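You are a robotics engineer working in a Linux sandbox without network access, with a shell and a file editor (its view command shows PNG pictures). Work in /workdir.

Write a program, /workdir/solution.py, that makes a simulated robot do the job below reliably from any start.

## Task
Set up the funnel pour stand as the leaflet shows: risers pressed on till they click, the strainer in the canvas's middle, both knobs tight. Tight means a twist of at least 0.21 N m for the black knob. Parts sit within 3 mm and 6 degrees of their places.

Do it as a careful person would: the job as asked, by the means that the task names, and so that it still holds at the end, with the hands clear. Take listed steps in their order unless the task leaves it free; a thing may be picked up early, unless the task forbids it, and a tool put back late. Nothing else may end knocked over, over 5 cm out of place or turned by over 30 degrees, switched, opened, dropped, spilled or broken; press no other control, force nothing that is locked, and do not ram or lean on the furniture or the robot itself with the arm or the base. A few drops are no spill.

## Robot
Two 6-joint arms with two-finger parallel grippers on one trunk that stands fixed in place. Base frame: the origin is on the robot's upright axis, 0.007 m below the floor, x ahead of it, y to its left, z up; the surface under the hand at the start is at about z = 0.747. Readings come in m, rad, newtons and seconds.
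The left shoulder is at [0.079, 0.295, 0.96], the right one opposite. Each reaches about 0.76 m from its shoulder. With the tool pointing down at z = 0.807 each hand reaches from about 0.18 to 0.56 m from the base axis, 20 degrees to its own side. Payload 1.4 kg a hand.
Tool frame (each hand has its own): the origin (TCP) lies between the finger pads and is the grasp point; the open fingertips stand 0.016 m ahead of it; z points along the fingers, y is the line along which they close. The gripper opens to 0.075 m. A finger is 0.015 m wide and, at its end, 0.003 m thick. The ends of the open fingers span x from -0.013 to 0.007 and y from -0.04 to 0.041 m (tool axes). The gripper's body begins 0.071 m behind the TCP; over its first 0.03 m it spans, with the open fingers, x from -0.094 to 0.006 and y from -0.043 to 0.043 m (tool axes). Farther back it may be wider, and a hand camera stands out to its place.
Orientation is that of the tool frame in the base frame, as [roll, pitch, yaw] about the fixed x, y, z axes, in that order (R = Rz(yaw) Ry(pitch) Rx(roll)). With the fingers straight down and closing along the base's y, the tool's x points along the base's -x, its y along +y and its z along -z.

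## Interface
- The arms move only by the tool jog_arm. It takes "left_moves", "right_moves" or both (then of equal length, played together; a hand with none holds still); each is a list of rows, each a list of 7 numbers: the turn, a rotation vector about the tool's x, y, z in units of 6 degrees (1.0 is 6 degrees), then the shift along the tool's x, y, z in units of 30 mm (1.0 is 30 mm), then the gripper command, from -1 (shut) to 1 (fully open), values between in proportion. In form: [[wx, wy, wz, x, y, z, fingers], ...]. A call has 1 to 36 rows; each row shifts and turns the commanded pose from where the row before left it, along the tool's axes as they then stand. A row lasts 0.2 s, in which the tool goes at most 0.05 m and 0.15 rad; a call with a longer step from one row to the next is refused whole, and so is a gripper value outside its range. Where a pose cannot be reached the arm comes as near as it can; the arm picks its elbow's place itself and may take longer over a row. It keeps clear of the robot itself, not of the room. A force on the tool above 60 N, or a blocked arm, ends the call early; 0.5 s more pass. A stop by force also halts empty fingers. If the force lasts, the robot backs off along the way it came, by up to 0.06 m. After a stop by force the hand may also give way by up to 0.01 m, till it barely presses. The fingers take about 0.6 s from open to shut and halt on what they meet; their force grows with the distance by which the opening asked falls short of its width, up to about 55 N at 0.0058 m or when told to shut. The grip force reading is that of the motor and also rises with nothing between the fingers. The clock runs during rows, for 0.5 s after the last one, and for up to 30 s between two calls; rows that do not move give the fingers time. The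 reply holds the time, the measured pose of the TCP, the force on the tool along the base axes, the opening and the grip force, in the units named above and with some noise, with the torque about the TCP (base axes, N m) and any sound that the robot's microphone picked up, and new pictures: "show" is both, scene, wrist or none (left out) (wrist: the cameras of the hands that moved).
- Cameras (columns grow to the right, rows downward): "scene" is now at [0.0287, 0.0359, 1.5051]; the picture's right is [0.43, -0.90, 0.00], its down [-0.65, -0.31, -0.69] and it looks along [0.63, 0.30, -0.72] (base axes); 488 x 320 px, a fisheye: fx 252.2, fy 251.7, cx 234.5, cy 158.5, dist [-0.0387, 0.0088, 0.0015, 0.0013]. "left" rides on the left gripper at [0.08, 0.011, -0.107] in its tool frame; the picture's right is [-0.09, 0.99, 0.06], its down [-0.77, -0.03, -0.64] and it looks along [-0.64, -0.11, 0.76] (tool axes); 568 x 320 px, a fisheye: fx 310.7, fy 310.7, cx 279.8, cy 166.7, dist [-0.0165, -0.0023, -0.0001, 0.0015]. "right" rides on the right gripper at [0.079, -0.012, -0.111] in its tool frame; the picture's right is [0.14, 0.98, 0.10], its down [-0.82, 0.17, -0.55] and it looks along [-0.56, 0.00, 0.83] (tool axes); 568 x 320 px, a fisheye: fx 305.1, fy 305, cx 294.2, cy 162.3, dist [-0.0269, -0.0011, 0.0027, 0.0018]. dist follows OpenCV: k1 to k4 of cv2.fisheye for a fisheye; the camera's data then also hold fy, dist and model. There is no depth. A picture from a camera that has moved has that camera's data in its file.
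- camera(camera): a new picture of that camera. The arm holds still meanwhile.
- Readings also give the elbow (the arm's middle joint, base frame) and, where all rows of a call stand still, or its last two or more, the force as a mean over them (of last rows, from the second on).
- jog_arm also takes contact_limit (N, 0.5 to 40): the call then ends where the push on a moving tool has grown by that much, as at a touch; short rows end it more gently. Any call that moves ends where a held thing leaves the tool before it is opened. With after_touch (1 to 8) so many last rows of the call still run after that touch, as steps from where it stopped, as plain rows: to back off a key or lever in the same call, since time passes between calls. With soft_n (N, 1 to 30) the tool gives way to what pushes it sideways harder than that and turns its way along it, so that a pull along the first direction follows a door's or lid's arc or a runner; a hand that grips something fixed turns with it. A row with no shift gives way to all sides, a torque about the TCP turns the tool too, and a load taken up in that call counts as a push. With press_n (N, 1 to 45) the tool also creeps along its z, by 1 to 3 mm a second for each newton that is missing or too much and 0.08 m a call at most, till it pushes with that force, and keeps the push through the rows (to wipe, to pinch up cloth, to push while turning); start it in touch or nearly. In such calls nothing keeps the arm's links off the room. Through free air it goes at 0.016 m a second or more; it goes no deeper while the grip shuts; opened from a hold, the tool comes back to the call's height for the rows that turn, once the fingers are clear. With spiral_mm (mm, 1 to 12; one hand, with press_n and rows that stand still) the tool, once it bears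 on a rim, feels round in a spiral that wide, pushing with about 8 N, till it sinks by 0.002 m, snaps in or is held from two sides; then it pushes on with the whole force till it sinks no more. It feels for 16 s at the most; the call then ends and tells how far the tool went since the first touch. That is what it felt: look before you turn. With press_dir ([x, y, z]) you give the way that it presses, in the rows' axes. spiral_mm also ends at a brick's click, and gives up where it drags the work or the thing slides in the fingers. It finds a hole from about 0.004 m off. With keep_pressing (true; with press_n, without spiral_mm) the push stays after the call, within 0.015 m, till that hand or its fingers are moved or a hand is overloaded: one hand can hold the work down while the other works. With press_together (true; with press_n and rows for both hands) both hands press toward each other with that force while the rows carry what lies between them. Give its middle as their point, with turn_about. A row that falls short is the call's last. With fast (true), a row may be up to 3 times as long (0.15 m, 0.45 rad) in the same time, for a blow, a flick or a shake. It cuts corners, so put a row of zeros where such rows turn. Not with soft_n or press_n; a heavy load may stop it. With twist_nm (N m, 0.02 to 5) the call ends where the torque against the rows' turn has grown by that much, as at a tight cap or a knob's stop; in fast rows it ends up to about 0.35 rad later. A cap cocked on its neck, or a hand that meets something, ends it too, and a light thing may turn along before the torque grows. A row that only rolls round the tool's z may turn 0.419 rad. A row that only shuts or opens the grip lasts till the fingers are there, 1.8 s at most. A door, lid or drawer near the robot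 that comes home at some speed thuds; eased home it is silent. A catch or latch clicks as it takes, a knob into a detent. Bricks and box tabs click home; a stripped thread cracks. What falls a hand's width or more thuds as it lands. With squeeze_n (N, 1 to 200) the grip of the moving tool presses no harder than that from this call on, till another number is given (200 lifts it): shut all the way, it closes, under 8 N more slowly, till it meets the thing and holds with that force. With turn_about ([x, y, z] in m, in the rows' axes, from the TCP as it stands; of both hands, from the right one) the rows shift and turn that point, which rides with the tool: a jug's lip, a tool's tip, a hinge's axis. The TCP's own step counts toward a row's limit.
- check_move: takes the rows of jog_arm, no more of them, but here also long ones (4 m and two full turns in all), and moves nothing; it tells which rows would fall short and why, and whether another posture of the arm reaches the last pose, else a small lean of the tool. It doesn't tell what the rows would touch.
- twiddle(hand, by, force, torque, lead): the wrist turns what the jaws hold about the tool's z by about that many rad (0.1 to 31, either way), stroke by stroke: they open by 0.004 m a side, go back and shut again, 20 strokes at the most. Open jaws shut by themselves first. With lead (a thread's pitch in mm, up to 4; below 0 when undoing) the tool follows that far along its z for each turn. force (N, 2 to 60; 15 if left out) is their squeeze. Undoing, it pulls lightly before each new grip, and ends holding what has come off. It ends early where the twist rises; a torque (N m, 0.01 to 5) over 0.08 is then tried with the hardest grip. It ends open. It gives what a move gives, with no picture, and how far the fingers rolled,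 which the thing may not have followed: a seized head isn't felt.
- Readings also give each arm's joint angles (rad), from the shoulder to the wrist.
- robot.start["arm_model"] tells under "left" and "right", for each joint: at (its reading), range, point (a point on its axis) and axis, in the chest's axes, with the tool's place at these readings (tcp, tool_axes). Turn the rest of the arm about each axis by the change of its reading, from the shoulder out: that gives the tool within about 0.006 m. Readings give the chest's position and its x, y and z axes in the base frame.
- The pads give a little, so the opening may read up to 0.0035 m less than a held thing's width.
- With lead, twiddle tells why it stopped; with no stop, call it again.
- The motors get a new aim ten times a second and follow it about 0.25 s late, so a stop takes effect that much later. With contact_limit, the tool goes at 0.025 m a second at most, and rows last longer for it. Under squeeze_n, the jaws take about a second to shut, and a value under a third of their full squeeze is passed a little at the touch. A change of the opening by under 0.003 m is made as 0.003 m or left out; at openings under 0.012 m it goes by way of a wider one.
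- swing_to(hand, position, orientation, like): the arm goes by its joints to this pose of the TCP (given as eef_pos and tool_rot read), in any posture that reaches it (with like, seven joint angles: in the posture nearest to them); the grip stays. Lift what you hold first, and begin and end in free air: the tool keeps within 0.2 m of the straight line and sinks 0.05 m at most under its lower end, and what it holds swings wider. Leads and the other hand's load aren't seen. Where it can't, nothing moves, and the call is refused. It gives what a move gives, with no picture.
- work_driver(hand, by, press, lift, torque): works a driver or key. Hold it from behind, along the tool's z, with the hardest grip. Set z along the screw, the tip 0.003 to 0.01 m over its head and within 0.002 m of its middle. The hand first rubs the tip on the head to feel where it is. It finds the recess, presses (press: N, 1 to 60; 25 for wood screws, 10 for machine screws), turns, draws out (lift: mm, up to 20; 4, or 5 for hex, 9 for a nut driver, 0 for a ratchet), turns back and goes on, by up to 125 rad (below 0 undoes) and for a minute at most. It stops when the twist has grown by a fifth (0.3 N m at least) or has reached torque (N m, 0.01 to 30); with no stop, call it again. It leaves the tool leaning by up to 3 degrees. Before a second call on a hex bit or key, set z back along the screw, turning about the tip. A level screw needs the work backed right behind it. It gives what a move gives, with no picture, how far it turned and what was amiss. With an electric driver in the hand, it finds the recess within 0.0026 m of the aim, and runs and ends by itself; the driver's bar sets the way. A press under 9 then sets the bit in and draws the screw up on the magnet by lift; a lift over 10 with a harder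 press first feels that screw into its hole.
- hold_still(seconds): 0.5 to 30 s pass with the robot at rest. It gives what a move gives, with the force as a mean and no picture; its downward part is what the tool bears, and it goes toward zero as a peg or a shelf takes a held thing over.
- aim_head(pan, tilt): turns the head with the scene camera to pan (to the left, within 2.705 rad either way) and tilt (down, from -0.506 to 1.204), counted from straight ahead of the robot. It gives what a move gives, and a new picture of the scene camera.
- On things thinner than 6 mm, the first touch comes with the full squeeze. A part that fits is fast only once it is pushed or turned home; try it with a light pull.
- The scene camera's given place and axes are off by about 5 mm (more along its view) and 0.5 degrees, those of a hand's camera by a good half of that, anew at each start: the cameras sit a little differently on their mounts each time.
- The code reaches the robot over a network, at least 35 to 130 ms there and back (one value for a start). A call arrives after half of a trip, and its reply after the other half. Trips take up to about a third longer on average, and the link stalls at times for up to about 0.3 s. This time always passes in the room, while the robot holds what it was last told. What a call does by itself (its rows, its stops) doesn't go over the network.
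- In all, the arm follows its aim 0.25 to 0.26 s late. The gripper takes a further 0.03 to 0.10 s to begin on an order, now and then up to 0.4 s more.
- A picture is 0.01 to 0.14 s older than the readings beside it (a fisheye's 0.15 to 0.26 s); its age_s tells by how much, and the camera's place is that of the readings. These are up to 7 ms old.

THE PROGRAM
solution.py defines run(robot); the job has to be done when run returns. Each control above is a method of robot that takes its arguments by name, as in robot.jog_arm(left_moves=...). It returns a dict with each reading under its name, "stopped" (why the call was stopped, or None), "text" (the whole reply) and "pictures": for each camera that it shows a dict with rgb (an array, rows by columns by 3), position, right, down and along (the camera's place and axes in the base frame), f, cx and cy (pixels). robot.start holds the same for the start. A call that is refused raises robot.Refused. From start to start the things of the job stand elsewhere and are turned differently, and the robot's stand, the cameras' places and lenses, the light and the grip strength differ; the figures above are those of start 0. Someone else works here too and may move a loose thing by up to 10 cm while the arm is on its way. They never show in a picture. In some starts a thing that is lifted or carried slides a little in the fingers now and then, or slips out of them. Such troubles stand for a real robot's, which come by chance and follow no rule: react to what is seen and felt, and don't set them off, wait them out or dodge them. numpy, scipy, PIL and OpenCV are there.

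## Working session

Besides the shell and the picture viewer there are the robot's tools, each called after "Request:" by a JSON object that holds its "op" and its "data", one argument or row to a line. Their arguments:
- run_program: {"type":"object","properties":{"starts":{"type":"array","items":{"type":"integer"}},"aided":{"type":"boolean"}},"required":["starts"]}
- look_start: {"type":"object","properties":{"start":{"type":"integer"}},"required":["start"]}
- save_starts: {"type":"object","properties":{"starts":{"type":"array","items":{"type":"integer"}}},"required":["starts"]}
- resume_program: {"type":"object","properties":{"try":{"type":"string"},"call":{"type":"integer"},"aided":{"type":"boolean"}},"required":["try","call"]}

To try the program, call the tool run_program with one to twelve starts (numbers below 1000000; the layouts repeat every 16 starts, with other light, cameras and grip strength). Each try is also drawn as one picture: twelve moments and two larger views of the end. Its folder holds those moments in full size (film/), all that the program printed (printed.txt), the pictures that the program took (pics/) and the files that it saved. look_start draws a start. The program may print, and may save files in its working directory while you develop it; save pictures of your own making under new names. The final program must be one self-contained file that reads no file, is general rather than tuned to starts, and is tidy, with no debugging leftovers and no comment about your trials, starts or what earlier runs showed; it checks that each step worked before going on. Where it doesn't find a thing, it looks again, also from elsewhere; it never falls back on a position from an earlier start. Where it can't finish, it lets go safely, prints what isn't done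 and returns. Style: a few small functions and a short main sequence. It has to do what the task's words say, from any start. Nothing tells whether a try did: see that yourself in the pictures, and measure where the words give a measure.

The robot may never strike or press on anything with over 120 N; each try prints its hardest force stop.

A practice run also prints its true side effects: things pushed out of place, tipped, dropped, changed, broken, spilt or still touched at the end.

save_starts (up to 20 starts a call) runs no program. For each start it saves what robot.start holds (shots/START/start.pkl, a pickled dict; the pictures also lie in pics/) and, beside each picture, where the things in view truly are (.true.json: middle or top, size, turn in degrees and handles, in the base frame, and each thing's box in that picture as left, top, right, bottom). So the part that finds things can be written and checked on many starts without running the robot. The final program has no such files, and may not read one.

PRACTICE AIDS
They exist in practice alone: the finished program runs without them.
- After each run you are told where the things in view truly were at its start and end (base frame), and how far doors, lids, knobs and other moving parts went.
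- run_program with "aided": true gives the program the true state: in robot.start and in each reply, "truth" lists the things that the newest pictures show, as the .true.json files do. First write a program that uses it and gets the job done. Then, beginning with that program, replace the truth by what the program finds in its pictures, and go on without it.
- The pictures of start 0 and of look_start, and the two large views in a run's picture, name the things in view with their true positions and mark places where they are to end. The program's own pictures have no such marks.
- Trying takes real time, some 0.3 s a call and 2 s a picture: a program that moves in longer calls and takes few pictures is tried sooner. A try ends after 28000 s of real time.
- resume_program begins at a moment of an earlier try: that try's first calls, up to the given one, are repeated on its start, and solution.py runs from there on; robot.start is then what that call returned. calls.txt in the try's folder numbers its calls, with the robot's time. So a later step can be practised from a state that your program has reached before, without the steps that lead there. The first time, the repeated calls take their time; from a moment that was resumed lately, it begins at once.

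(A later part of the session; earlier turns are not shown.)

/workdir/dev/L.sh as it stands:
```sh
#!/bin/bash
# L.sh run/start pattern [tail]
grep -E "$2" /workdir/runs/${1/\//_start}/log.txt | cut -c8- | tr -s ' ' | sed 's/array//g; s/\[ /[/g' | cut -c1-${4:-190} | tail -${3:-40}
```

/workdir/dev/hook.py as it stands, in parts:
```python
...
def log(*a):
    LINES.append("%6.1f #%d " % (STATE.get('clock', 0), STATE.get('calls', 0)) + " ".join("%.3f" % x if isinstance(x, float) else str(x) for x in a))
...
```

Request:
{"op": "run_program", "data": {
  "starts": [0,1,3,13],
  "aided": true
}}

```text
start 0: the program ran to its end; ended at 2474 s after 1491 calls; force stops 0; side effects: none; picture: runs/046_start0/film.png
truly, at the start (base frame, m): drip pan middle [0.502, 0.194, 0.764], turned -89.0 degrees; primed canvas middle [0.49, 0.463, 0.792], turned 92.0 degrees; pink strainer middle [0.385, -0.297, 0.759], turned 6.0 degrees; square post middle [0.297, 0.467, 0.757], turned 98.0 degrees; square post middle [0.368, 0.439, 0.757], turned 109.0 degrees; oak bridge middle [0.304, 0.207, 0.766], turned 100.0 degrees; purple funnel middle [0.641, -0.045, 0.78], turned 94.0 degrees; white funnel middle [0.32, -0.197, 0.78], turned -167.0 degrees; teal funnel middle [0.494, -0.073, 0.761], turned 157.0 degrees; yellow riser middle [0.426, -0.023, 0.762], turned 141.0 degrees; yellow riser middle [0.395, -0.203, 0.762], turned 76.0 degrees; yellow riser middle [0.287, -0.062, 0.762], turned -94.0 degrees; yellow riser middle [0.487, -0.209, 0.762], turned -49.0 degrees; black knob middle [0.3, 0.02, 0.755], turned -145.0 degrees; black knob middle [0.346, -0.016, 0.755], turned 168.0 degrees; wooden trestle middle [0.304, 0.207, 0.754], turned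 -90.0 degrees
truly, at the end (base frame, m): drip pan middle [0.502, 0.194, 0.764], turned -89.0 degrees; primed canvas middle [0.502, 0.194, 0.793], turned 2.0 degrees; pink strainer middle [0.502, 0.195, 0.814], turned 1.0 degrees; square post middle [0.297, 0.467, 0.757], turned 98.0 degrees; square post middle [0.504, 0.068, 0.825], turned -89.0 degrees; oak bridge middle [0.304, 0.207, 0.766], turned 100.0 degrees; purple funnel middle [0.641, -0.045, 0.78], turned 94.0 degrees; white funnel middle [0.32, -0.197, 0.78], turned -167.0 degrees; teal funnel middle [0.494, -0.073, 0.761], turned 157.0 degrees; black knob middle [0.3, 0.02, 0.755], turned -145.0 degrees; black knob middle [0.346, -0.016, 0.755], turned 168.0 degrees; wooden rest middle [0.477, 0.454, 0.772], turned -89.0 degrees; wooden trestle middle [0.304, 0.207, 0.754], turned -90.0 degrees
Not finished: the post isn't in its place

start 1: the program ran to its end; ended at 2668 s after 1387 calls; force stops 0; side effects: none; picture: runs/046_start1/film.png
truly, at the start (base frame, m): drip pan middle [0.449, -0.011, 0.755], turned -84.0 degrees; primed canvas middle [0.558, 0.295, 0.783], turned -59.0 degrees; pink strainer middle [0.336, -0.405, 0.75], turned -5.0 degrees; square post middle [0.231, 0.208, 0.748], turned 91.0 degrees; square post middle [0.433, 0.294, 0.748], turned 85.0 degrees; oak bridge middle [0.292, 0.024, 0.757], turned 94.0 degrees; purple funnel middle [0.457, -0.293, 0.771], turned 121.0 degrees; white funnel middle [0.362, -0.317, 0.771], turned -126.0 degrees; teal funnel middle [0.279, -0.271, 0.771], turned -99.0 degrees; yellow riser middle [0.674, -0.313, 0.753], turned 117.0 degrees; yellow riser middle [0.378, -0.241, 0.753], turned 19.0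 degrees; yellow riser middle [0.615, -0.202, 0.753], turned 173.0 degrees; yellow riser middle [0.321, -0.166, 0.753], turned -106.0 degrees; black knob middle [0.279, -0.438, 0.746], turned -90.0 degrees; black knob middle [0.468, -0.424, 0.746], turned -11.0 degrees; wooden trestle middle [0.292, 0.024, 0.745], turned -86.0 degrees
truly, at the end (base frame, m): drip pan middle [0.449, -0.011, 0.755], turned -84.0 degrees; primed canvas middle [0.558, 0.295, 0.783], turned -59.0 degrees; pink strainer middle [0.336, -0.41, 0.75], turned -3.0 degrees; square post middle [0.231, 0.208, 0.748], turned 91.0 degrees; square post middle [0.433, 0.294, 0.748], turned 85.0 degrees; oak bridge middle [0.292, 0.024, 0.757], turned 94.0 degrees; purple funnel middle [0.457, -0.293, 0.771], turned 121.0 degrees; white funnel middle [0.374, -0.269, 0.753], turned 172.0 degrees; teal funnel middle [0.279, -0.271, 0.771], turned -99.0 degrees; yellow riser middle [0.674, -0.313, 0.753], turned 117.0 degrees; yellow riser middle [0.486, 0.036, 0.766], turned -154.0 degrees; yellow riser middle [0.296, -0.182, 0.757], turned -36.0 degrees; yellow riser middle [0.495, -0.048, 0.766], turned -178.0 degrees; black knob middle [0.279, -0.438, 0.746], turned -90.0 degrees; black knob middle [0.468, -0.424, 0.746], turned -11.0 degrees; white box lid flap middle [0.331, 0.804, 0.739], turned to 0.0 degrees (shut 90.0, open 0.0)
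truly, parts that move: white box lid flap turns from 90 (shut) to 0 (open) degrees: 0 at the start, 0 to 0 on the way, 0 at the end
Not finished: the riser isn't in its place

start 3: the program ran to its end; ended at 1567 s after 878 calls; force stops 0; side effects: none; picture: runs/046_start3/film.png
truly, at the start (base frame, m): drip pan middle [0.42, 0.065, 0.758], turned -91.0 degrees; primed canvas middle [0.39, 0.366, 0.786], turned 74.0 degrees; pink strainer middle [0.333, -0.188, 0.753], turned 27.0 degrees; square post middle [0.276, 0.373, 0.751], turned 85.0 degrees; square post middle [0.326, 0.339, 0.751], turned 93.0 degrees; oak bridge middle [0.27, 0.049, 0.76], turned 90.0 degrees; purple funnel middle [0.353, -0.327, 0.774], turned 63.0 degrees; white funnel middle [0.393, -0.221, 0.755], turned 117.0 degrees; teal funnel middle [0.287, -0.41, 0.774], turned -154.0 degrees; yellow riser middle [0.264, -0.163, 0.756], turned 139.0 degrees; yellow riser middle [0.547, -0.182, 0.756], turned -159.0 degrees; yellow riser middle [0.264, -0.326, 0.756], turned -143.0 degrees; yellow riser middle [0.439, -0.393, 0.756], turned -80.0 degrees; black knob middle [0.238, -0.245, 0.749], turned 111.0 degrees; black knob middle [0.6, -0.343, 0.749], turned 137.0 degrees; wooden trestle middle [0.27, 0.049, 0.748], turned -90.0 degrees
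truly, at the end (base frame, m): drip pan middle [0.421, 0.065, 0.758], turned -91.0 degrees; primed canvas middle [0.394, 0.03, 0.787], turned 8.0 degrees; pink strainer middle [0.333, -0.188, 0.753], turned 27.0 degrees; square post middle [0.276, 0.373, 0.751], turned 85.0 degrees; square post middle [0.326, 0.339, 0.751], turned 93.0 degrees; oak bridge middle [0.27, 0.049, 0.76], turned 90.0 degrees; purple funnel middle [0.353, -0.327, 0.774], turned 63.0 degrees; white funnel middle [0.393, -0.221, 0.755], turned 117.0 degrees; teal funnel middle [0.287, -0.411, 0.774], turned -154.0 degrees; yellow riser middle [0.38, 0.108, 0.768], turned 160.0 degrees; black knob middle [0.238, -0.245, 0.749], turned 111.0 degrees; black knob middle [0.6, -0.343, 0.749], turned 137.0 degrees; wooden rest middle [0.397, 0.362, 0.766], turned -106.0 degrees; white box lid flap middle [0.344, 0.86, 0.742], turned to 0.0 degrees (shut 90.0, open 0.0)
truly, parts that move: white box lid flap turns from 90 (shut) to 0 (open) degrees: 0 at the start, 0 to 0 on the way, 0 at the end
Not finished: the canvas isn't in its place

start 13: the program ran to its end; ended at 1258 s after 701 calls; force stops 0; side effects: none; picture: runs/046_start13/film.png
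truly, at the start (base frame, m): drip pan middle [0.454, 0.026, 0.753], turned 90.0 degrees; primed canvas middle [0.447, 0.299, 0.781], turned 157.0 degrees; pink strainer middle [0.417, -0.364, 0.748], turned -3.0 degrees; square post middle [0.235, 0.307, 0.746], turned 90.0 degrees; square post middle [0.324, 0.354, 0.746], turned 51.0 degrees; oak bridge middle [0.282, 0.082, 0.755], turned 82.0 degrees; purple funnel middle [0.234, -0.371, 0.769], turned -70.0 degrees; white funnel middle [0.282, -0.45, 0.769], turned -6.0 degrees; teal funnel middle [0.588, -0.267, 0.769], turned 159.0 degrees; yellow riser middle [0.381, -0.259, 0.751], turned 99.0 degrees; yellow riser middle [0.231, -0.295, 0.751], turned 11.0 degrees; yellow riser middle [0.605, -0.168, 0.751], turned -114.0 degrees; yellow riser middle [0.249, -0.199, 0.751], turned 29.0 degrees; black knob middle [0.287, -0.364, 0.744], turned -8.0 degrees; black knob middle [0.296, -0.178, 0.744], turned 123.0 degrees; wooden rest middle [0.456, 0.304, 0.761], turned -106.0 degrees
truly, at the end (base frame, m): drip pan middle [0.453, 0.026, 0.753], turned 90.0 degrees; primed canvas middle [0.431, 0.054, 0.784], turned 85.0 degrees; pink strainer middle [0.417, -0.364, 0.748], turned -3.0 degrees; square post middle [0.235, 0.307, 0.746], turned 90.0 degrees; square post middle [0.324, 0.354, 0.746], turned 51.0 degrees; oak bridge middle [0.282, 0.082, 0.755], turned 82.0 degrees; purple funnel middle [0.234, -0.371, 0.769], turned -70.0 degrees; white funnel middle [0.282, -0.45, 0.769], turned -6.0 degrees; teal funnel middle [0.588, -0.267, 0.769], turned 159.0 degrees; black knob middle [0.287, -0.364, 0.744], turned -8.0 degrees; black knob middle [0.296, -0.178, 0.744], turned 123.0 degrees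; white box lid flap middle [0.369, 0.835, 0.737], turned to 0.0 degrees (shut 90.0, open 0.0); wooden rest middle [0.451, 0.296, 0.761], turned -113.0 degrees
truly, parts that move: white box lid flap turns from 90 (shut) to 0 (open) degrees: 0 at the start, 0 to 0 on the way, 0 at the end
Not finished: the canvas isn't in its place
```

```bash
cd /workdir; for s in 0 1 3 13; do echo "== $s"; dev/L.sh 046/$s "DONE|SETBACK|TIGHT|cpu|Error|SNAP cal" 30 170; done
```

```text
== 0
#65 SNAP calibrated
#217 DONE riser TRUE [42.7 41.3 7.5] tilt 0 yaw -99 ERR [-0.7 0.7 1. ]
#346 DONE riser TRUE [-41.3 41.7 7.5] tilt 0 yaw 131 ERR [-0.7 0.3 1. ]
#492 DONE riser TRUE [42.3 -42.7 7.5] tilt 0 yaw 132 ERR [-0.3 0.7 1. ]
#602 DONE riser TRUE [-41.7 -42.3 7.5] tilt 0 yaw 169 ERR [-0.3 0.3 1. ]
#619 TIGHT 1.984 (0, 0, np.float64(-0.026000006541106083))
#633 SETBACK canvas stopped in row 3 (left hand): the held thing left the tool; the commanded pose is now the measured one
#729 DONE canvas TRUE [0. 0. 37.5] tilt 0 yaw 91 ERR [-0. -0. 1.]
#842 DONE strainer TRUE [-1. 0. 54.7] tilt 0 yaw 90 ERR [1. -0. 0.8]
#861 SETBACK post stopped in row 6 (left hand): the held thing left the tool; the commanded pose is now the measured one
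#1090 SETBACK post the post doesn't go in
#1491 cpu 195.711
== 1
#61 TIGHT 1.636 (0, 7, np.float64(0.01019399545615829))
#97 SNAP calibrated
#102 SETBACK riser the riser isn't where it was seen
#240 DONE riser TRUE [41.6 41.9 8.5] tilt 0 yaw -94 ERR [0.4 0.1 0. ]
#409 SETBACK riser the riser isn't to be found
#555 SETBACK riser the riser isn't to be found
#630 DONE riser TRUE [-42.9 41.7 8.5] tilt 0 yaw -70 ERR [0.9 0.3 -0. ]
#721 SETBACK riser the riser isn't to be found
#816 SETBACK riser the riser isn't to be found
#911 SETBACK riser the riser isn't to be found
#1006 SETBACK riser the riser isn't to be found
#1101 SETBACK riser the riser isn't to be found
#1196 SETBACK riser the riser isn't to be found
#1291 SETBACK riser the riser isn't to be found
#1386 SETBACK riser the riser isn't to be found
#1387 cpu 506.393
== 3
#113 SNAP calibrated
#222 DONE riser TRUE [-41.7 41.3 7.5] tilt 0 yaw 19 ERR [-0.3 0.7 1. ]
#444 DONE riser TRUE [42.3 41.7 7.5] tilt 0 yaw -33 ERR [-0.3 0.3 1. ]
#555 DONE riser TRUE [-41.3 -42.7 7.5] tilt 0 yaw -109 ERR [-0.7 0.7 1. ]
#664 DONE riser TRUE [41.7 -42.3 7.5] tilt 0 yaw 94 ERR [0.3 0.3 1. ]
#692 SETBACK canvas stopped in row 10 (right hand): the held thing left the tool; the commanded pose is now the measured one
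#695 TIGHT 1.963 (1, 0, np.float64(0.005241981939084345))
#715 SETBACK canvas the fingers missed the canvas
#730 SETBACK canvas no hand can bring the canvas to its place
#746 TIGHT 1.847 (0, 0, np.float64(-0.018220392871088478))
#776 SETBACK canvas the fingers missed the canvas
#780 TIGHT 2.710 (3, 2, np.float64(9.684676350485422e-05))
#795 SETBACK canvas the canvas isn't where it was seen
#841 SETBACK canvas the fingers missed the canvas
#845 TIGHT 1.634 (1, 1, np.float64(0.0035497668952029493))
#860 SETBACK canvas the canvas isn't where it was seen
#877 SETBACK canvas the canvas isn't where it was seen
#878 cpu 140.517
== 13
#69 SNAP calibrated
#154 DONE riser TRUE [42. -42. 7.5] tilt 0 yaw 74 ERR [-0. -0. 1.]
#251 DONE riser TRUE [-42. -41. 7.5] tilt 0 yaw -27 ERR [-0. -1. 1.]
#349 DONE riser TRUE [43. 42. 7.5] tilt 0 yaw 76 ERR [-1. -0. 1.]
#516 DONE riser TRUE [-41. 43. 7.5] tilt 0 yaw -136 ERR [-1. -1. 1.]
#557 SETBACK canvas stopped in row 11 (right hand): the held thing left the tool; the commanded pose is now the measured one
#560 SETBACK canvas stopped in row 5 (right hand): the held thing left the tool; the commanded pose is now the measured one
#599 SETBACK canvas stopped in row 10 (left hand): the held thing left the tool; the commanded pose is now the measured one
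#602 SETBACK canvas stopped in row 5 (left hand): the held thing left the tool; the commanded pose is now the measured one
#605 SETBACK canvas stopped in row 6 (left hand): the held thing left the tool; the commanded pose is now the measured one
#671 SETBACK canvas stopped in row 12 (right hand): the held thing left the tool; the commanded pose is now the measured one
#686 SETBACK canvas the canvas isn't where it was seen
#700 SETBACK canvas the canvas isn't where it was seen
#701 cpu 121.633
```

```bash
cd /workdir && awk '{n=substr($2,2)+0} n>=602 && n<=730' runs/046_start0/log.txt | grep -v trim | cut -c8- | tr -s ' ' | sed 's/array//g; s/\[ /[/g' | cut -c1-200; cat > dev/R.sh <<'E'
#!/bin/bash
# R.sh run/start from to [exclude-regex] [width]
awk -v a=$2 -v b=$3 '{n=substr($2,2)+0} n>=a && n<=b' /workdir/runs/${1/\//_start}/log.txt | grep -vE "${4:-trim|review}" | cut -c8- | tr -s ' ' | sed 's/array//g; s/\[ /[/g; s/; the commanded pose is now the measured one//' | cut -c1-${5:-190}
E
chmod +x dev/R.sh
```

```text
#602 DONE riser TRUE [-41.7 -42.3 7.5] tilt 0 yaw 169 ERR [-0.3 0.3 1. ]
#602 SNAP riser
#605 review post 0.523 [-0.8 -0.8 -0.9]
#605 locate canvas 0.688 (([-0.7, 1.6, 0.8]), ([-0., -0., 1.]))
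#605 plan canvas take [inf 13.] put [11.8 12.5] total 29.268 spot 0 arm 1 grip 5 15.356 [-0. 0.8 -0.6] [0.9 0. -0.5] [0.4 0.2 0.8]
#607 refit canvas 0.668 [2.4 1.6 1.1 9.4 8.9 3.4]
#610 refit canvas 0.658 [1.4 0.3 -0.6 3.3 6. 4.7]
#616 at grasp [0.7 0.2 0.2 17.4 -6.1 -4.9]
#617 gripped 0.017 0.023
#619 plan canvas take [inf 0.] put [11.8 12.5] total 13.855 spot 0 arm 1 grip 30 0.000 [0.9 0. -0.5] [0.9 0. -0.5] [0.4 0.2 0.8]
#619 SNAP holding canvas
#619 TIGHT 1.984 (0, 0, np.float64(-0.026000006541106083))
#621 anchor 0.570 [2.6 -0.2 1.7 -6.5 -5.2 11.7] None
#622 head 0.579 [-1.7 -3.6 0.2 0.2 -0. -5.4] 0.505 [5.7 0. 15.8 -0.1 5.3 0. ]
#622 line [2.9 13. 18.3 -20.9 -7.9 -28.9] TRUE [5.5 25.9 84.5] tilt 30 yaw 87 ERR [-2.5 1.5 -2.9]
#624 anchor 0.509 [-0.9 0.2 0.8 -5.3 -6.5 -1. ] None
#625 head 0.538 [1.3 0.6 0.5 0.4 -0.1 -7. ] 0.550 [-0.2 0. 0. -0.1 4.2 -0. ]
#625 line [0.9 2. 14.7 -7.4 -3.1 -1.2] TRUE [2.2 13. 79.5] tilt 29 yaw 88 ERR [-1.3 3.3 -1.5]
#626 down TRUE [2.2 11. 65.5] tilt 30 yaw 88 ERR [-2.2 3.2 -1.7]
#632 > jog_arm stopped in row 3 (left hand): the held thing left the tool; the commanded pose is now the measured one
#633 SETBACK canvas stopped in row 3 (left hand): the held thing left the tool; the commanded pose is now the measured one
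#639 survey drip pan 0.378 [0.5 0.2 0.8] [-0. -0. 1.]
#642 locate canvas 0.578 (([20.1, 2.6, 19.7]), ([-0., 0., 1.]))
#642 plan canvas take [12.3 13.4] put [11.9 12.5] total 24.327 spot 0 arm 0 grip 16 12.346 [0.9 0.3 -0.4] [0.9 0.3 -0.4] [0.4 0.2 0.8]
#646 refit canvas 0.660 [6. 10.4 -0.3 5.8 2.5 -20.4]
#649 refit canvas 0.577 [-0.5 -1.4 0.7 3.5 -0.4 14.1]
#660 at grasp [11.5 -6.6 12.6 0.3 29.3 -5. ]
#661 gripped 0.017 0.022
#663 plan canvas take [0. inf] put [11.9 12.5] total 12.423 spot 0 arm 0 grip 30 0.000 [0.9 0.3 -0.4] [0.9 0.3 -0.4] [0.4 0.2 0.8]
#663 SNAP holding canvas
#665 anchor 0.480 [0.6 -2. 2.8 0.2 2.7 -11.1] None
#666 head 0.510 [-1.5 5.1 0.7 0.2 -0.1 0.7] 0.573 [3. -0. 0.3 0.3 -61.5 0. ]
#666 line [13.5 -7.5 9.1 -19.6 -18.1 67.6] TRUE [14. 1.8 71.5] tilt 25 yaw 93 ERR [-0.9 2.3 -2.8]
#676 anchor 0.574 [0.9 2.1 1.2 10.6 2.5 0.4] None
#677 head 0.529 [-0.6 1.3 0.4 0.1 -0.1 7.7] 0.576 [-2.8 -0. 0. 0.3 -2.4 0. ]
#677 line [0.4 -1.2 18.4 13.1 22.3 14.4] TRUE [3.2 9.9 79.5] tilt 23 yaw 91 ERR [-2.6 0.2 -1.4]
#686 down TRUE [8.2 11.9 58.5] tilt 23 yaw 92 ERR [-4.3 -1.4 -0.5]
#692 hooked TRUE [6.9 -3.1 42.5] tilt 5 yaw 93 ERR [-2. -14.7 -24.8] 0.020 [2.4 3.7 -4. ]
#694 > jog_arm right hand out of reach, approached as far as the arm can: row 1 (row 1: the arm can't take that pose from this posture; short by 0.0 m and 0.052 rad)
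#699 anchor 0.597 [0. -1.3 0.8 1.1 1.5 2.8] None
#699 check canvas 0.115 0.640 [-5.1 -3.6 2.5 91. -7.7 111.6] TRUE [4.9 -6.1 42.5] tilt 5 yaw 96 ERR [-5.7 6.1 -3.6]
#699 plan canvas take [11.8 11.5] put [11.6 12.2] total 24.774 spot 0 arm 0 grip 26 13.056 [0.8 0.4 -0.4] [0.9 0.3 -0.4] [0.4 0.2 0.8]
#701 refit canvas 0.675 [1.3 11.1 0.5 0.2 -6.5 -21.6]
#704 refit canvas 0.671 [0.8 1.2 -0.2 -1. -0.1 -7. ]
#707 at grasp [0.5 -0.2 -0.3 0.1 2.6 -5. ]
#708 gripped 0.017 0.023
#710 plan canvas take [0. inf] put [11.6 12.2] total 11.739 spot 0 arm 0 grip 30 0.000 [0.8 0.4 -0.4] [0.9 0.3 -0.4] [0.4 0.2 0.8]
#710 SNAP holding canvas
#712 anchor 0.543 [1.2 8.4 -4. 0. -5.9 -5.4] None
#713 head 0.514 [1.7 -5.4 0.5 0.2 -0.1 2.4] 0.601 [0.9 -0. -1. 0.1 -66.3 -0. ]
#713 line [8.2 -4.2 29.2 -31. 55.8 59.4] TRUE [8.2 10.9 82.5] tilt 26 yaw 95 ERR [0.2 -3.3 6.3]
#715 anchor 0.515 [-2.2 -8. 1. 7.5 5. 0.5] None
#716 head 0.538 [1.3 2.3 0.4 0.1 -0.1 3.4] 0.600 [7.9 -0. -1.4 0.1 -13.7 0. ]
#716 line [0.1 2.3 12.6 10.8 8.1 4.4] TRUE [2.3 16. 70.5] tilt 24 yaw 89 ERR [-2.1 -2.3 1.8]
#717 down TRUE [2.2 14. 58.5] tilt 25 yaw 90 ERR [-1.5 -2.4 2.4]
#723 hooked TRUE [0. 1. 41.5] tilt 3 yaw 91 ERR [-1.4 -13.3 -19.1] 0.025 [-3.6 -1.5 -10.2]
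#729 anchor 0.604 [1.2 -0.4 0.4 0.7 1.7 4.8] None
#729 check canvas 0.584 0.650 [0.3 0.8 -2.2 6.5 -0.2 16. ] TRUE [0. 0. 37.5] tilt 0 yaw 91 ERR [-0.1 -1.1 1.5]
#729 DONE canvas TRUE [0. 0. 37.5] tilt 0 yaw 91 ERR [-0. -0. 1.]
#729 SNAP canvas
```

```bash
cd /workdir && sleep 1; dev/R.sh 046/3 664 716; echo; dev/R.sh 046/13 516 606
```

```text
#664 DONE riser TRUE [41.7 -42.3 7.5] tilt 0 yaw 94 ERR [0.3 0.3 1. ]
#664 SNAP riser
#667 locate canvas 0.701 (([0.1, -2.4, 2.3]), ([0., -0., 1.]))
#667 plan canvas take [12.4 12.6] put [14.2 15. ] total 26.662 spot 0 arm 0 grip 16 12.446 [-0. 0.9 -0.5] [0.8 0.2 -0.6] [0.3 0.1 0.8]
#669 refit canvas 0.656 [-3.2 2.9 -0.2 9.1 -2.3 12.5]
#672 refit canvas 0.650 [-0.6 0.9 0. 3.2 2.3 3.8]
#675 at grasp [-0.3 1.2 0.8 -2.8 3.1 -1.1]
#676 gripped 0.017 0.018
#678 plan canvas take [0. inf] put [14.2 15. ] total 14.162 spot 0 arm 0 grip 30 0.000 [-0. 0.9 -0.5] [0.8 0.2 -0.6] [0.3 0.1 0.8]
#678 SNAP holding canvas
#680 anchor 0.610 [2.5 -0.2 1.1 2.7 0.6 -4. ] None
#681 head 0.577 [-1.5 0.1 -0.1 -0. 0. 5.3] 0.602 [5.6 -0. 8. 0.1 23.2 0. ]
#681 line [6.1 5.6 23. -18.4 -13.5 -17.2] TRUE [6.6 21.1 91.5] tilt 35 yaw 88 ERR [-0.5 1.9 -1.8]
#683 anchor 0.595 [-0.3 -0.4 0.8 -0. 0.2 -0.5] None
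#684 head 0.555 [-0.3 -2.1 0. -0. 0. -1.3] 0.609 [1.7 -0. -0. 0. 5.8 0. ]
#684 line [1.5 1.3 16.1 -10.9 -15.4 -16.1] TRUE [0.7 16. 84.5] tilt 35 yaw 88 ERR [0.8 2.6 -1.7]
#686 down TRUE [-0.3 15. 69.5] tilt 35 yaw 88 ERR [-0.3 3. -1.5]
#691 > jog_arm stopped in row 10 (right hand): the held thing left the tool
#692 SETBACK canvas stopped in row 10 (right hand): the held thing left the tool
#695 TIGHT 1.963 (1, 0, np.float64(0.005241981939084345))
#699 survey drip pan 0.404 [0.4 0.1 0.8] [-0. -0. 1.]
#702 locate canvas 0.597 (([22.4, -7.6, 32.5]), ([-0., 0., 1.]))
#705 locate canvas 0.596 (([1.6, 1.8, -1.1]), ([-0., 0., 1.]))
#705 plan canvas take [14.4 14.1] put [14.6 15. ] total 29.107 spot 0 arm 1 grip 24 14.117 [-0. -0.8 -0.6] [-0. -0.8 -0.6] [0.4 0.1 0.8]
#707 refit canvas 0.572 [7.5 -7.4 -0.5 -20.4 -32.2 -66.2]
#710 refit canvas 0.674 [-2.3 0.2 0.3 -2.5 -27. 28.9]
#714 at grasp [0.8 1.7 0.3 -3.1 -5.3 4. ]
#715 gripped 0.017 0.028
#715 SETBACK canvas the fingers missed the canvas

#516 DONE riser TRUE [-41. 43. 7.5] tilt 0 yaw -136 ERR [-1. -1. 1.]
#516 SNAP riser
#519 locate canvas 0.664 (([-0.8, 0.9, 7.2]), ([0., -0., 1.]))
#519 plan canvas take [12.2 12.8] put [13.4 13.5] total 25.714 spot 0 arm 0 grip 6 12.199 [0.1 0.9 -0.4] [0.8 0.3 -0.5] [0.4 0. 0.8]
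#521 refit canvas 0.639 [-6.5 6.4 -0.2 9.1 -2.6 -3.3]
#524 refit canvas 0.598 [-2.9 1.5 -0.3 0.1 -0.7 -5.1]
#531 at grasp [0.2 -2. -0.6 11.1 0.2 3. ]
#532 gripped 0.017 0.017
#534 plan canvas take [0. inf] put [13.4 13.5] total 13.515 spot 0 arm 0 grip 30 0.000 [0.1 0.9 -0.5] [0.8 0.3 -0.5] [0.4 0. 0.8]
#534 SNAP holding canvas
#536 anchor 0.554 [1.2 1.4 -1. 21. 3.2 2.6] None
#537 head 0.587 [-2.5 -6.9 0.2 -0.2 0. -2. ] 0.542 [13. -0. 4.4 0.1 79.7 -0. ]
#537 line [-10.5 -7.7 32.3 -9.3 38.8 -72.1] TRUE [-14. -21. 101.5] tilt 33 yaw -4 ERR [3.4 -3.9 -2.4]
#542 anchor 0.479 [-0.4 -1. -0.6 16.8 -0.3 0.5] None
#543 head 0.578 [-2.3 -3.9 0.2 -0.1 0. -3.1] 0.604 [4. -0. 1. 0. -4.1 -0. ]
#543 line [-3.3 -1.8 12.2 11.1 6.2 4.1] TRUE [-5. -13. 84.5] tilt 34 yaw 0 ERR [1.7 -6.1 -5.6]
#549 anchor 0.599 [-0.1 0.4 -0.4 17.1 -1.4 0.4] None
#550 head 0.569 [-2.2 -3.3 0.1 -0.1 -0. -1.1] 0.609 [-1.2 0. -3. -0. -1. -0. ]
#550 line [0.7 2.7 16.4 -0.5 -4.6 1.3] TRUE [-0. -11. 85.5] tilt 34 yaw 0 ERR [0.7 -3.6 -2.3]
#551 down TRUE [-1. -13. 72.5] tilt 33 yaw 0 ERR [0.9 -4.1 -3.4]
#556 > jog_arm stopped in row 11 (right hand): the held thing left the tool
#557 SETBACK canvas stopped in row 11 (right hand): the held thing left the tool
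#559 > jog_arm stopped in row 5 (right hand): the held thing left the tool
#560 SETBACK canvas stopped in row 5 (right hand): the held thing left the tool
#566 survey drip pan 0.338 [0.4 0. 0.8] [-0. -0. 1.]
#569 locate canvas 0.467 (([26.8, 0.9, -0.4]), ([0., -0., 1.]))
#569 plan canvas take [12.8 12.5] put [13.5 13.5] total 26.020 spot 0 arm 1 grip 17 12.465 [0.9 0.2 -0.4] [0.8 0.3 -0.5] [0.4 0. 0.8]
#571 refit canvas 0.487 [7.6 -4.4 6.2 -2.4 3.7 37.4]
#574 refit canvas 0.594 [3.8 -4. -6.4 -2.3 51.7 -12.4]
#578 at grasp [0.4 0.3 0.1 0.5 0.9 -0.1]
#579 gripped 0.017 0.018
#581 plan canvas take [inf 0.] put [13.5 13.5] total 13.553 spot 0 arm 1 grip 30 0.000 [0.9 0.2 -0.4] [0.8 0.3 -0.5] [0.4 0. 0.8]
#581 SNAP holding canvas
#583 anchor 0.656 [1.4 0.3 -0.3 0.1 0.6 2.2] None
#584 head 0.000 [0. 0. 0. 0. 0. 0.] 0.411 [2.4 -0. -5.5 0. -23.6 0. ]
#584 line [-1.6 8.7 28.7 23. 5.2 -30.7] TRUE [4. -10. 95.5] tilt 35 yaw -3 ERR [-5.7 1.3 -0.1]
#587 anchor 0.410 [-0.6 -0.8 -1.3 -3.7 -1.8 -6.5] None
#588 head 0.124 [-2.5 0. -0. 0. 0. -0.5] 0.507 [-0.2 0. 3.3 -0. 5. -0. ]
#588 line [1.2 -2.9 13.3 -2.8 7.3 0.4] TRUE [6. -19. 81.5] tilt 33 yaw -2 ERR [-4.8 -1.2 -1.4]
#590 anchor 0.579 [0.4 -0.5 -1. -3.7 -2.8 0.7] None
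#591 head 0.200 [-3.3 0. -0. 0. 0. -0.7] 0.534 [0.3 0. 1.3 -0. -8.8 0. ]
#591 line [1.9 -1.4 12.4 -8. 6. -5.8] TRUE [6. -16. 81.5] tilt 33 yaw -2 ERR [-4. -2.7 -2.3]
#593 down TRUE [4. -15. 68.5] tilt 34 yaw -2 ERR [-3.5 -2.3 -1.9]
#598 > jog_arm stopped in row 10 (left hand): the held thing left the tool
#599 SETBACK canvas stopped in row 10 (left hand): the held thing left the tool
#601 > jog_arm stopped in row 5 (left hand): the held thing left the tool
#602 SETBACK canvas stopped in row 5 (left hand): the held thing left the tool
#604 > jog_arm stopped in row 6 (left hand): the held thing left the tool
#605 SETBACK canvas stopped in row 6 (left hand): the held thing left the tool
```

```bash
cd /workdir && cat dev/show.py | head -40; cat dev/rd.py; python3 dev/show.py 3 0.9 0 046/3:683,684,702 046/13:549,550,569 046/0:624,625,642
```

```text
"""show.py cols scale crop run:call[,call] ...   (draws the things as believed at the next look if '+' follows)"""
exec(open('/workdir/dev/vz.py').read())
import sys
KINDS = dict([k[:2] for k in KIT])
ims=[];sc=float(sys.argv[2]);crop=int(sys.argv[3])
for a in sys.argv[4:]:
    run,calls=a.split(':');run=run.replace('/','_start');V={v.i:v for v in looks(run)}
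    for c in calls.split(','):
        v=V[int(c.rstrip('-'))];items=[] if c[-1]=='-' else [(PAN_DETAIL if n=='drip pan' else KINDS[n].shape,p) for n,p in v.e.get('after',v.e['things']) if p is not None and n in KINDS]
        ims.append(lab(draw(v,items,sc,(apply(v.e['tool'],.025*Z),crop) if crop else None),f'{run} #{c}'))
grid(ims,int(sys.argv[1]))
exec(open('/workdir/dev/vz.py').read())
import sys
np.set_printoptions(precision=1,suppress=True,linewidth=200)
L=pickle.load(open('/workdir/runs/%s/log.pkl'%sys.argv[1].replace('/','_start'),'rb'));h=sys.argv[2];a,b=map(int,sys.argv[3:5])
for e in L:
    r=e['r']
    if a<=e['i']<=b and h+'_eef_pos' in r:
        T=[(np.array(t['centre'])*1000,t['yaw'],t['tilt']) for t in r.get('truth') or [] if len(sys.argv)>5 and sys.argv[5] in t['name'] and norm(np.array(t['centre'])-r[h+'_eef_pos'])<.1]
        print(e['i'],e['n'][:5],'t%.1f'%r['clock'],np.array(r[h+'_eef_pos'])*1000,'F',np.array(r[h+'_wrist_force']),'M',r[h+'_moment'],'w',r[h+'_gripper_width'],r[h+'_gripper_force'],*T[:1])
```

View /tmp/m.png

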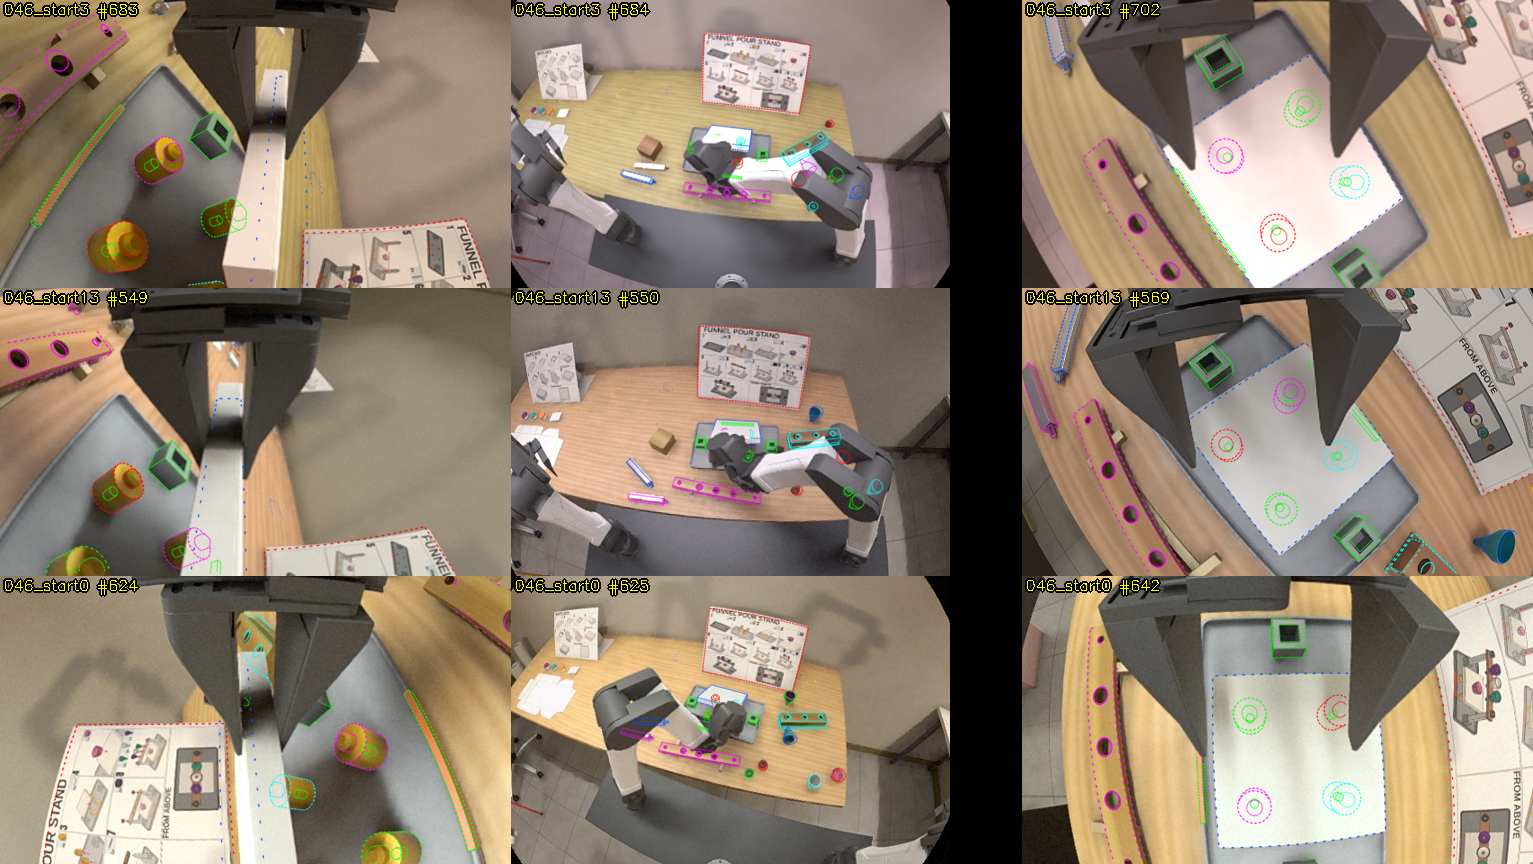

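```bash
cd /workdir && dev/R.sh 046/0 842 1000 "trim|review|hold " 170; python3 dev/rd.py 046/3 right 686 694
```

```text
#842 anchor 0.593 [0.9 0.2 -1.7 1.1 7.5 -9.4] None
#842 check strainer 0.688 0.700 [-0.6 0.6 0.7 0.3 0.1 2.4] TRUE [-1. 0. 54.7] tilt 0 yaw 90 ERR [0.8 -1.2 1.3]
#842 DONE strainer TRUE [-1. 0. 54.7] tilt 0 yaw 90 ERR [1. -0. 0.8]
#842 SNAP strainer
#845 locate post 0.637 (([-0.8, 0.2, -1. ]), ([0.3, -0.9, 0. ]))
#845 plan post take [inf 0.] put [1.3 0.1] total 3.676 spot 0 arm 1 grip 13 0.340 [-0.1 0.4 -0.9] [0.9 0. -0.4] [0.5 0.1 0.8]
#847 refit post 0.597 [-1.3 -1.5 -1.9 -1.9 7.6 2.6]
#850 refit post 0.587 [0.1 -0.8 -0.3 -5. 13.7 -0.4]
#856 table 5.404 3.058
#858 at grasp [0.4 -0.2 -0.8 -2.4 5.8 -5.5]
#859 gripped 0.019 0.019
#860 > jog_arm stopped in row 6 (left hand): the held thing left the tool
#861 SETBACK post stopped in row 6 (left hand): the held thing left the tool
#867 survey drip pan 0.289 [0.5 0.2 0.8] [0. -0. 1.]
#870 locate post 0.643 (([13.4, -0.5, -43.9]), ([0.4, -0.9, -0. ]))
#873 locate post 0.651 (([0.1, 2.3, -0.1]), ([0.4, -0.9, -0. ]))
#873 plan post take [inf 0.] put [1.3 0.1] total 4.315 spot 0 arm 1 grip 13 0.972 [-0.2 0.4 -0.9] [0.9 0. -0.4] [0.5 0.1 0.8]
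#875 refit post 0.590 [-2.3 -0.4 -0.8 -2.5 9.1 3.4]
#878 refit post 0.603 [-0. -0.8 0.3 -4.1 8.9 3.6]
#885 table 4.117 3.337
#891 at grasp [0.4 -0.9 -1.1 -13.3 12.8 -7.5]
#892 gripped 0.019 0.019
#894 plan post take [inf 0.] put [1.3 0.1] total 8.335 spot 48 arm 1 grip 171 0.000 [-0.2 0.4 -0.9] [0.4 0.2 -0.9] [0.4 -0. 0.8]
#908 locate post 0.665 (([-2.3, -0.7, -5.9]), ([-0.9, -0.5, -0. ]))
#908 plan post take [0.2 0.1] put [1.3 0.1] total 2.824 spot 0 arm 1 grip 142 2.111 [0.6 0.3 -0.8] [0. -0.8 -0.6] [0.5 0.1 0.9]
#910 refit post 0.536 [1.6 -1.2 3.3 -12.1 -0.1 -2.4]
#913 refit post 0.526 [0. 0.2 0.1 -9.2 -7.4 1.1]
#921 table 0.266 3.770
#923 at grasp [-0.2 0.4 -1.3 9.2 -8.9 1.1]
#924 gripped 0.019 0.019
#926 plan post take [inf 0.] put [1.3 0.1] total 0.721 spot 0 arm 1 grip 171 0.000 [0.6 0.3 -0.8] [0. -0.8 -0.6] [0.5 0.1 0.9]
#926 SNAP holding post
#928 anchor 0.579 [2.6 -1.7 1.2 0.5 1.6 1.1] None
#928 line [-2.3 2.4 52.2 9.9 -1.6 -0.2] TRUE [128.1 4.8 59. ] tilt 4 yaw 180 ERR [-5.5 -3. 1.7]
#930 anchor 0.489 [-1.7 -0.3 1.6 0.5 4.1 4.4] None
#930 line [-0.5 1.8 34.4 -8. -7.1 -11.2] TRUE [129.1 4.7 42. ] tilt 4 yaw 180 ERR [-5.1 -2.4 0.9]
#942 corner [-1. 1. 0.] 25.683 TRUE [136. 1.6 34. ] tilt 5 yaw 180 ERR [-5.8 -1.8 1.5]
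#963 felt [0 0 0] [3.5 -0.6 25.7 -8.6 -23. -10.7] TRUE [132.1 2.7 33. ] tilt 5 yaw 180 ERR [-5.2 -2.7 1.1]
#966 anchor 0.534 [1.2 0.7 2.4 -0.9 0.7 4.5] None
#966 line [-1. -0.4 50.6 -3.4 10.5 0.3] TRUE [130.1 2.7 59. ] tilt 3 yaw 180 ERR [-5.3 -2.9 0.1]
#975 anchor 0.498 [-1.5 -0.9 0.9 0.4 4.3 -8.5] None
#975 line [-1.5 2.4 34.4 -8.1 14.2 2.1] TRUE [130.1 4.7 41. ] tilt 3 yaw 180 ERR [-5.6 -1.7 1.9]
#984 corner [-1. -1. 0.] 26.101 TRUE [137.1 6.6 34. ] tilt 7 yaw 180 ERR [-6. -1.1 1.9]
#996 felt [0 0 0] [1.8 0.2 25.9 1.8 -23.5 0.1] TRUE [131. 1.7 33. ] tilt 5 yaw 180 ERR [-5.9 -1.7 1.4]
#999 anchor 0.514 [0.5 0.9 1. -0.7 0.4 3.1] None
#999 line [0.8 -0.1 52. -7.4 6.2 -4.5] TRUE [131. 1.7 59. ] tilt 4 yaw 180 ERR [-4.8 -1.3 1.5]
686 jog_a t1213.5 [361.5  87.4 876.9] F [-1.2 -5.1  2.5] M [-0.03, -0.01, -0.08] w 0.0165 31.8
687 jog_a t1214.8 [361.5  87.5 877. ] F [-0.5 -3.2  1.9] M [-0.07, -0.03, -0.09] w 0.017 7.4
688 jog_a t1217.2 [357.   88.1 871.5] F [ 1.8 -0.1  3.9] M [-0.17, -0.07, 0.1] w 0.017 7.8
689 jog_a t1219.9 [342.2  84.2 849.8] F [1.2 0.4 5.1] M [-0.16, -0.26, -0.01] w 0.0205 8.7
690 jog_a t1222.5 [329.3  86.8 827.6] F [2.  1.  3.6] M [-0.22, -0.23, 0.01] w 0.0235 8.7
691 jog_a t1226.5 [310.5  90.4 814.5] F [-0.2  1.   0.1] M [-0.02, 0.06, 0.04] w 0.0 10.1
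692 swing t1227.2 [310.2  90.7 814.6] F [-0.6 -0.9  0.2] M [-0.06, 0.03, 0.04] w 0.0 9.8
693 swing t1228.0 [310.2  90.7 814.6] F [-0.9  0.6  1.2] M [-0.07, 0.03, 0.0] w 0.0 9.7
694 jog_a t1229.0 [310.1  90.8 814.7] F [ 0.1  0.3 -0.3] M [0.0, 0.02, -0.05] w 0.014 0.1
```

```bash
cd /workdir && dev/L.sh 046/1 "^.{7}#([0-9]|[0-9][0-9]|10[0-9]) (survey|locate|hunt|refit|calib|sight)" 70 130
```

```text
#4 survey leaflet 0.506 [0.7 -0. 0.9] [0. -0. 1.]
#4 survey drip pan 0.533 [0.4 -0. 0.8] [-0. -0. 1.]
#4 survey canvas 0.559 [0.6 0.3 0.8] [-0. -0. 1.]
#4 survey bridge 0.576 [0.3 0. 0.8] [-0. 0. 1.]
#4 survey funnel stand 0.464 [0.5 -0.3 0.8] [-0. 0. 1.]
#4 survey strainer 0.522 [0.3 -0.4 0.8] [-0. 0. 1.]
#4 survey purple funnel 0.360 [0.5 -0.3 0.8] [0. 0. 1.]
#4 survey teal funnel 0.424 [0.3 -0.3 0.8] [-0. 0. 1.]
#4 survey riser 0.402 [0.4 -0.2 0.8] [0.9 0.4 -0. ]
#4 survey riser 0.378 [0.6 -0.2 0.8] [1. -0.2 -0. ]
#4 survey riser 0.372 [0.7 -0.3 0.8] [0.5 -0.9 -0. ]
#4 survey riser 0.283 [0.3 -0.2 0.8] [-0.3 -0.9 0. ]
#4 survey post 0.586 [0.2 0.2 0.7] [0. -1. -0.]
#4 survey post 0.495 [0.2 -0.4 0.8] [-0. 1. -0.]
#4 survey white funnel 0.360 [0.4 -0.3 0.8] [-0. -0. 1.]
#4 survey knob 0.425 [0.3 -0.4 0.7] [-0. 0. 1.]
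#4 survey knob 0.379 [0.5 -0.4 0.7] [-0. 0. 1.]
#6 sight right 0.481 [15.3 24.3 1. 67.1 -67.7 82.8]
#8 sight right 0.577 [-2.3 1.6 11.2 -2.1 -40.3 0.8]
#10 sight right 0.582 [-1.7 -3.1 5.5 -4.1 -13.9 3.6]
#12 sight right 0.589 [1.3 -2.1 3.4 -1.5 -17.7 -2.2]
#14 sight right 0.535 [0.7 -0.5 2.3 1. -8.6 1. ]
#17 sight left 0.585 [4.7 17.7 -5.1 47.6 59.5 41.3]
#19 sight left 0.550 [1.6 5.2 -4.1 33.8 10.5 1.3]
#21 sight left 0.519 [-1.2 -0.7 -4.4 16.9 -0.1 -8.6]
#24 sight left 0.575 [-0. -0.7 0.5 0.6 15.3 -3.9]
#26 sight left 0.546 [2.3 0.7 -0.2 12.1 -13.3 4.6]
#26 calibrated [0.1 -0.6 -0.5 0.8 0.2 0.7 0.1 -1.6 -0.4 -1.8 -1.6 0.5 0.6 -1.2 0.4 0.3 1.1 0.2 0.4 1.5 0. -0.2] 0.780 [0.5 -0. 0.7
#29 survey drip pan 0.533 [0.4 -0. 0.8] [-0. 0. 1.]
#32 locate canvas 0.661 (([-3.1, 5.3, -1.8]), ([0., -0., 1.]))
#35 locate bridge 0.526 (([-9.5, 6.3, 0.6]), ([0., 0., 1.]))
#38 locate strainer 0.515 (([1.6, -3.4, 5.3]), ([0., 0., 1.]))
#41 locate purple funnel 0.465 (([-0.9, -0.3, 1.1]), ([0., -0., 1.]))
#44 locate teal funnel 0.541 (([-4.5, 1.1, 2.6]), ([-0., -0., 1.]))
#47 locate riser 0.485 (([-3.6, 1.3, 2. ]), ([0.9, 0.3, -0. ]))
#50 locate riser 0.460 (([-9.6, 7.1, 0.2]), ([-1. , 0.1, -0. ]))
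#55 locate riser 0.462 (([-6.4, 13.3, -0.1]), ([-0.5, 0.9, 0. ]))
#58 locate riser 0.565 (([-6.6, 3.9, -0.1]), ([-0.3, -1. , 0. ]))
#61 locate post 0.223 (([-93.9, -15.6, 0.4]), ([0., -1., -0.]))
#64 locate post 0.260 (([-39. , 99. , 2.5]), ([-0., 1., 0.]))
#67 hunt post [0.3 -0.4 0.8] 0.328 [0.2 -0.4 0.7]
#70 hunt post [0.3 -0.2 0.8] 0.358 [0.2 -0.3 0.7]
#73 hunt post [0.5 -0.4 0.8] 0.185 [0.6 -0.5 0.7]
#76 hunt post [0.5 -0.2 0.8] 0.278 [0.7 -0.2 0.7]
#79 hunt post [0.3 -0. 0.8] 0.266 [0.2 -0.1 0.7]
#82 hunt post [0.5 -0. 0.8] 0.183 [0.7 -0.1 0.7]
#85 hunt post [0.3 0.3 0.8] 0.395 [0.2 0.3 0.7]
#88 hunt post [0.5 0.3 0.8] 0.520 [0.4 0.4 0.7]
#91 locate post 0.473 (([-2. , -0.1, 2.1]), ([-0.1, -1. , 0. ]))
#94 locate knob 0.571 (([-3.9, 1.7, 1.3]), ([0., -0., 1.]))
#97 locate knob 0.558 (([-2. , 2.6, 0. ]), ([0., 0., 1.]))
#100 locate riser 0.555 (([-1.5, 2. , -0. ]), ([-0.3, -1. , 0. ]))
#102 refit riser 0.273 [-19. 29.2 10.3 -3.9 0.8 52.4]
#107 survey drip pan 0.529 [0.5 -0. 0.8] [0. 0. 1.]
```

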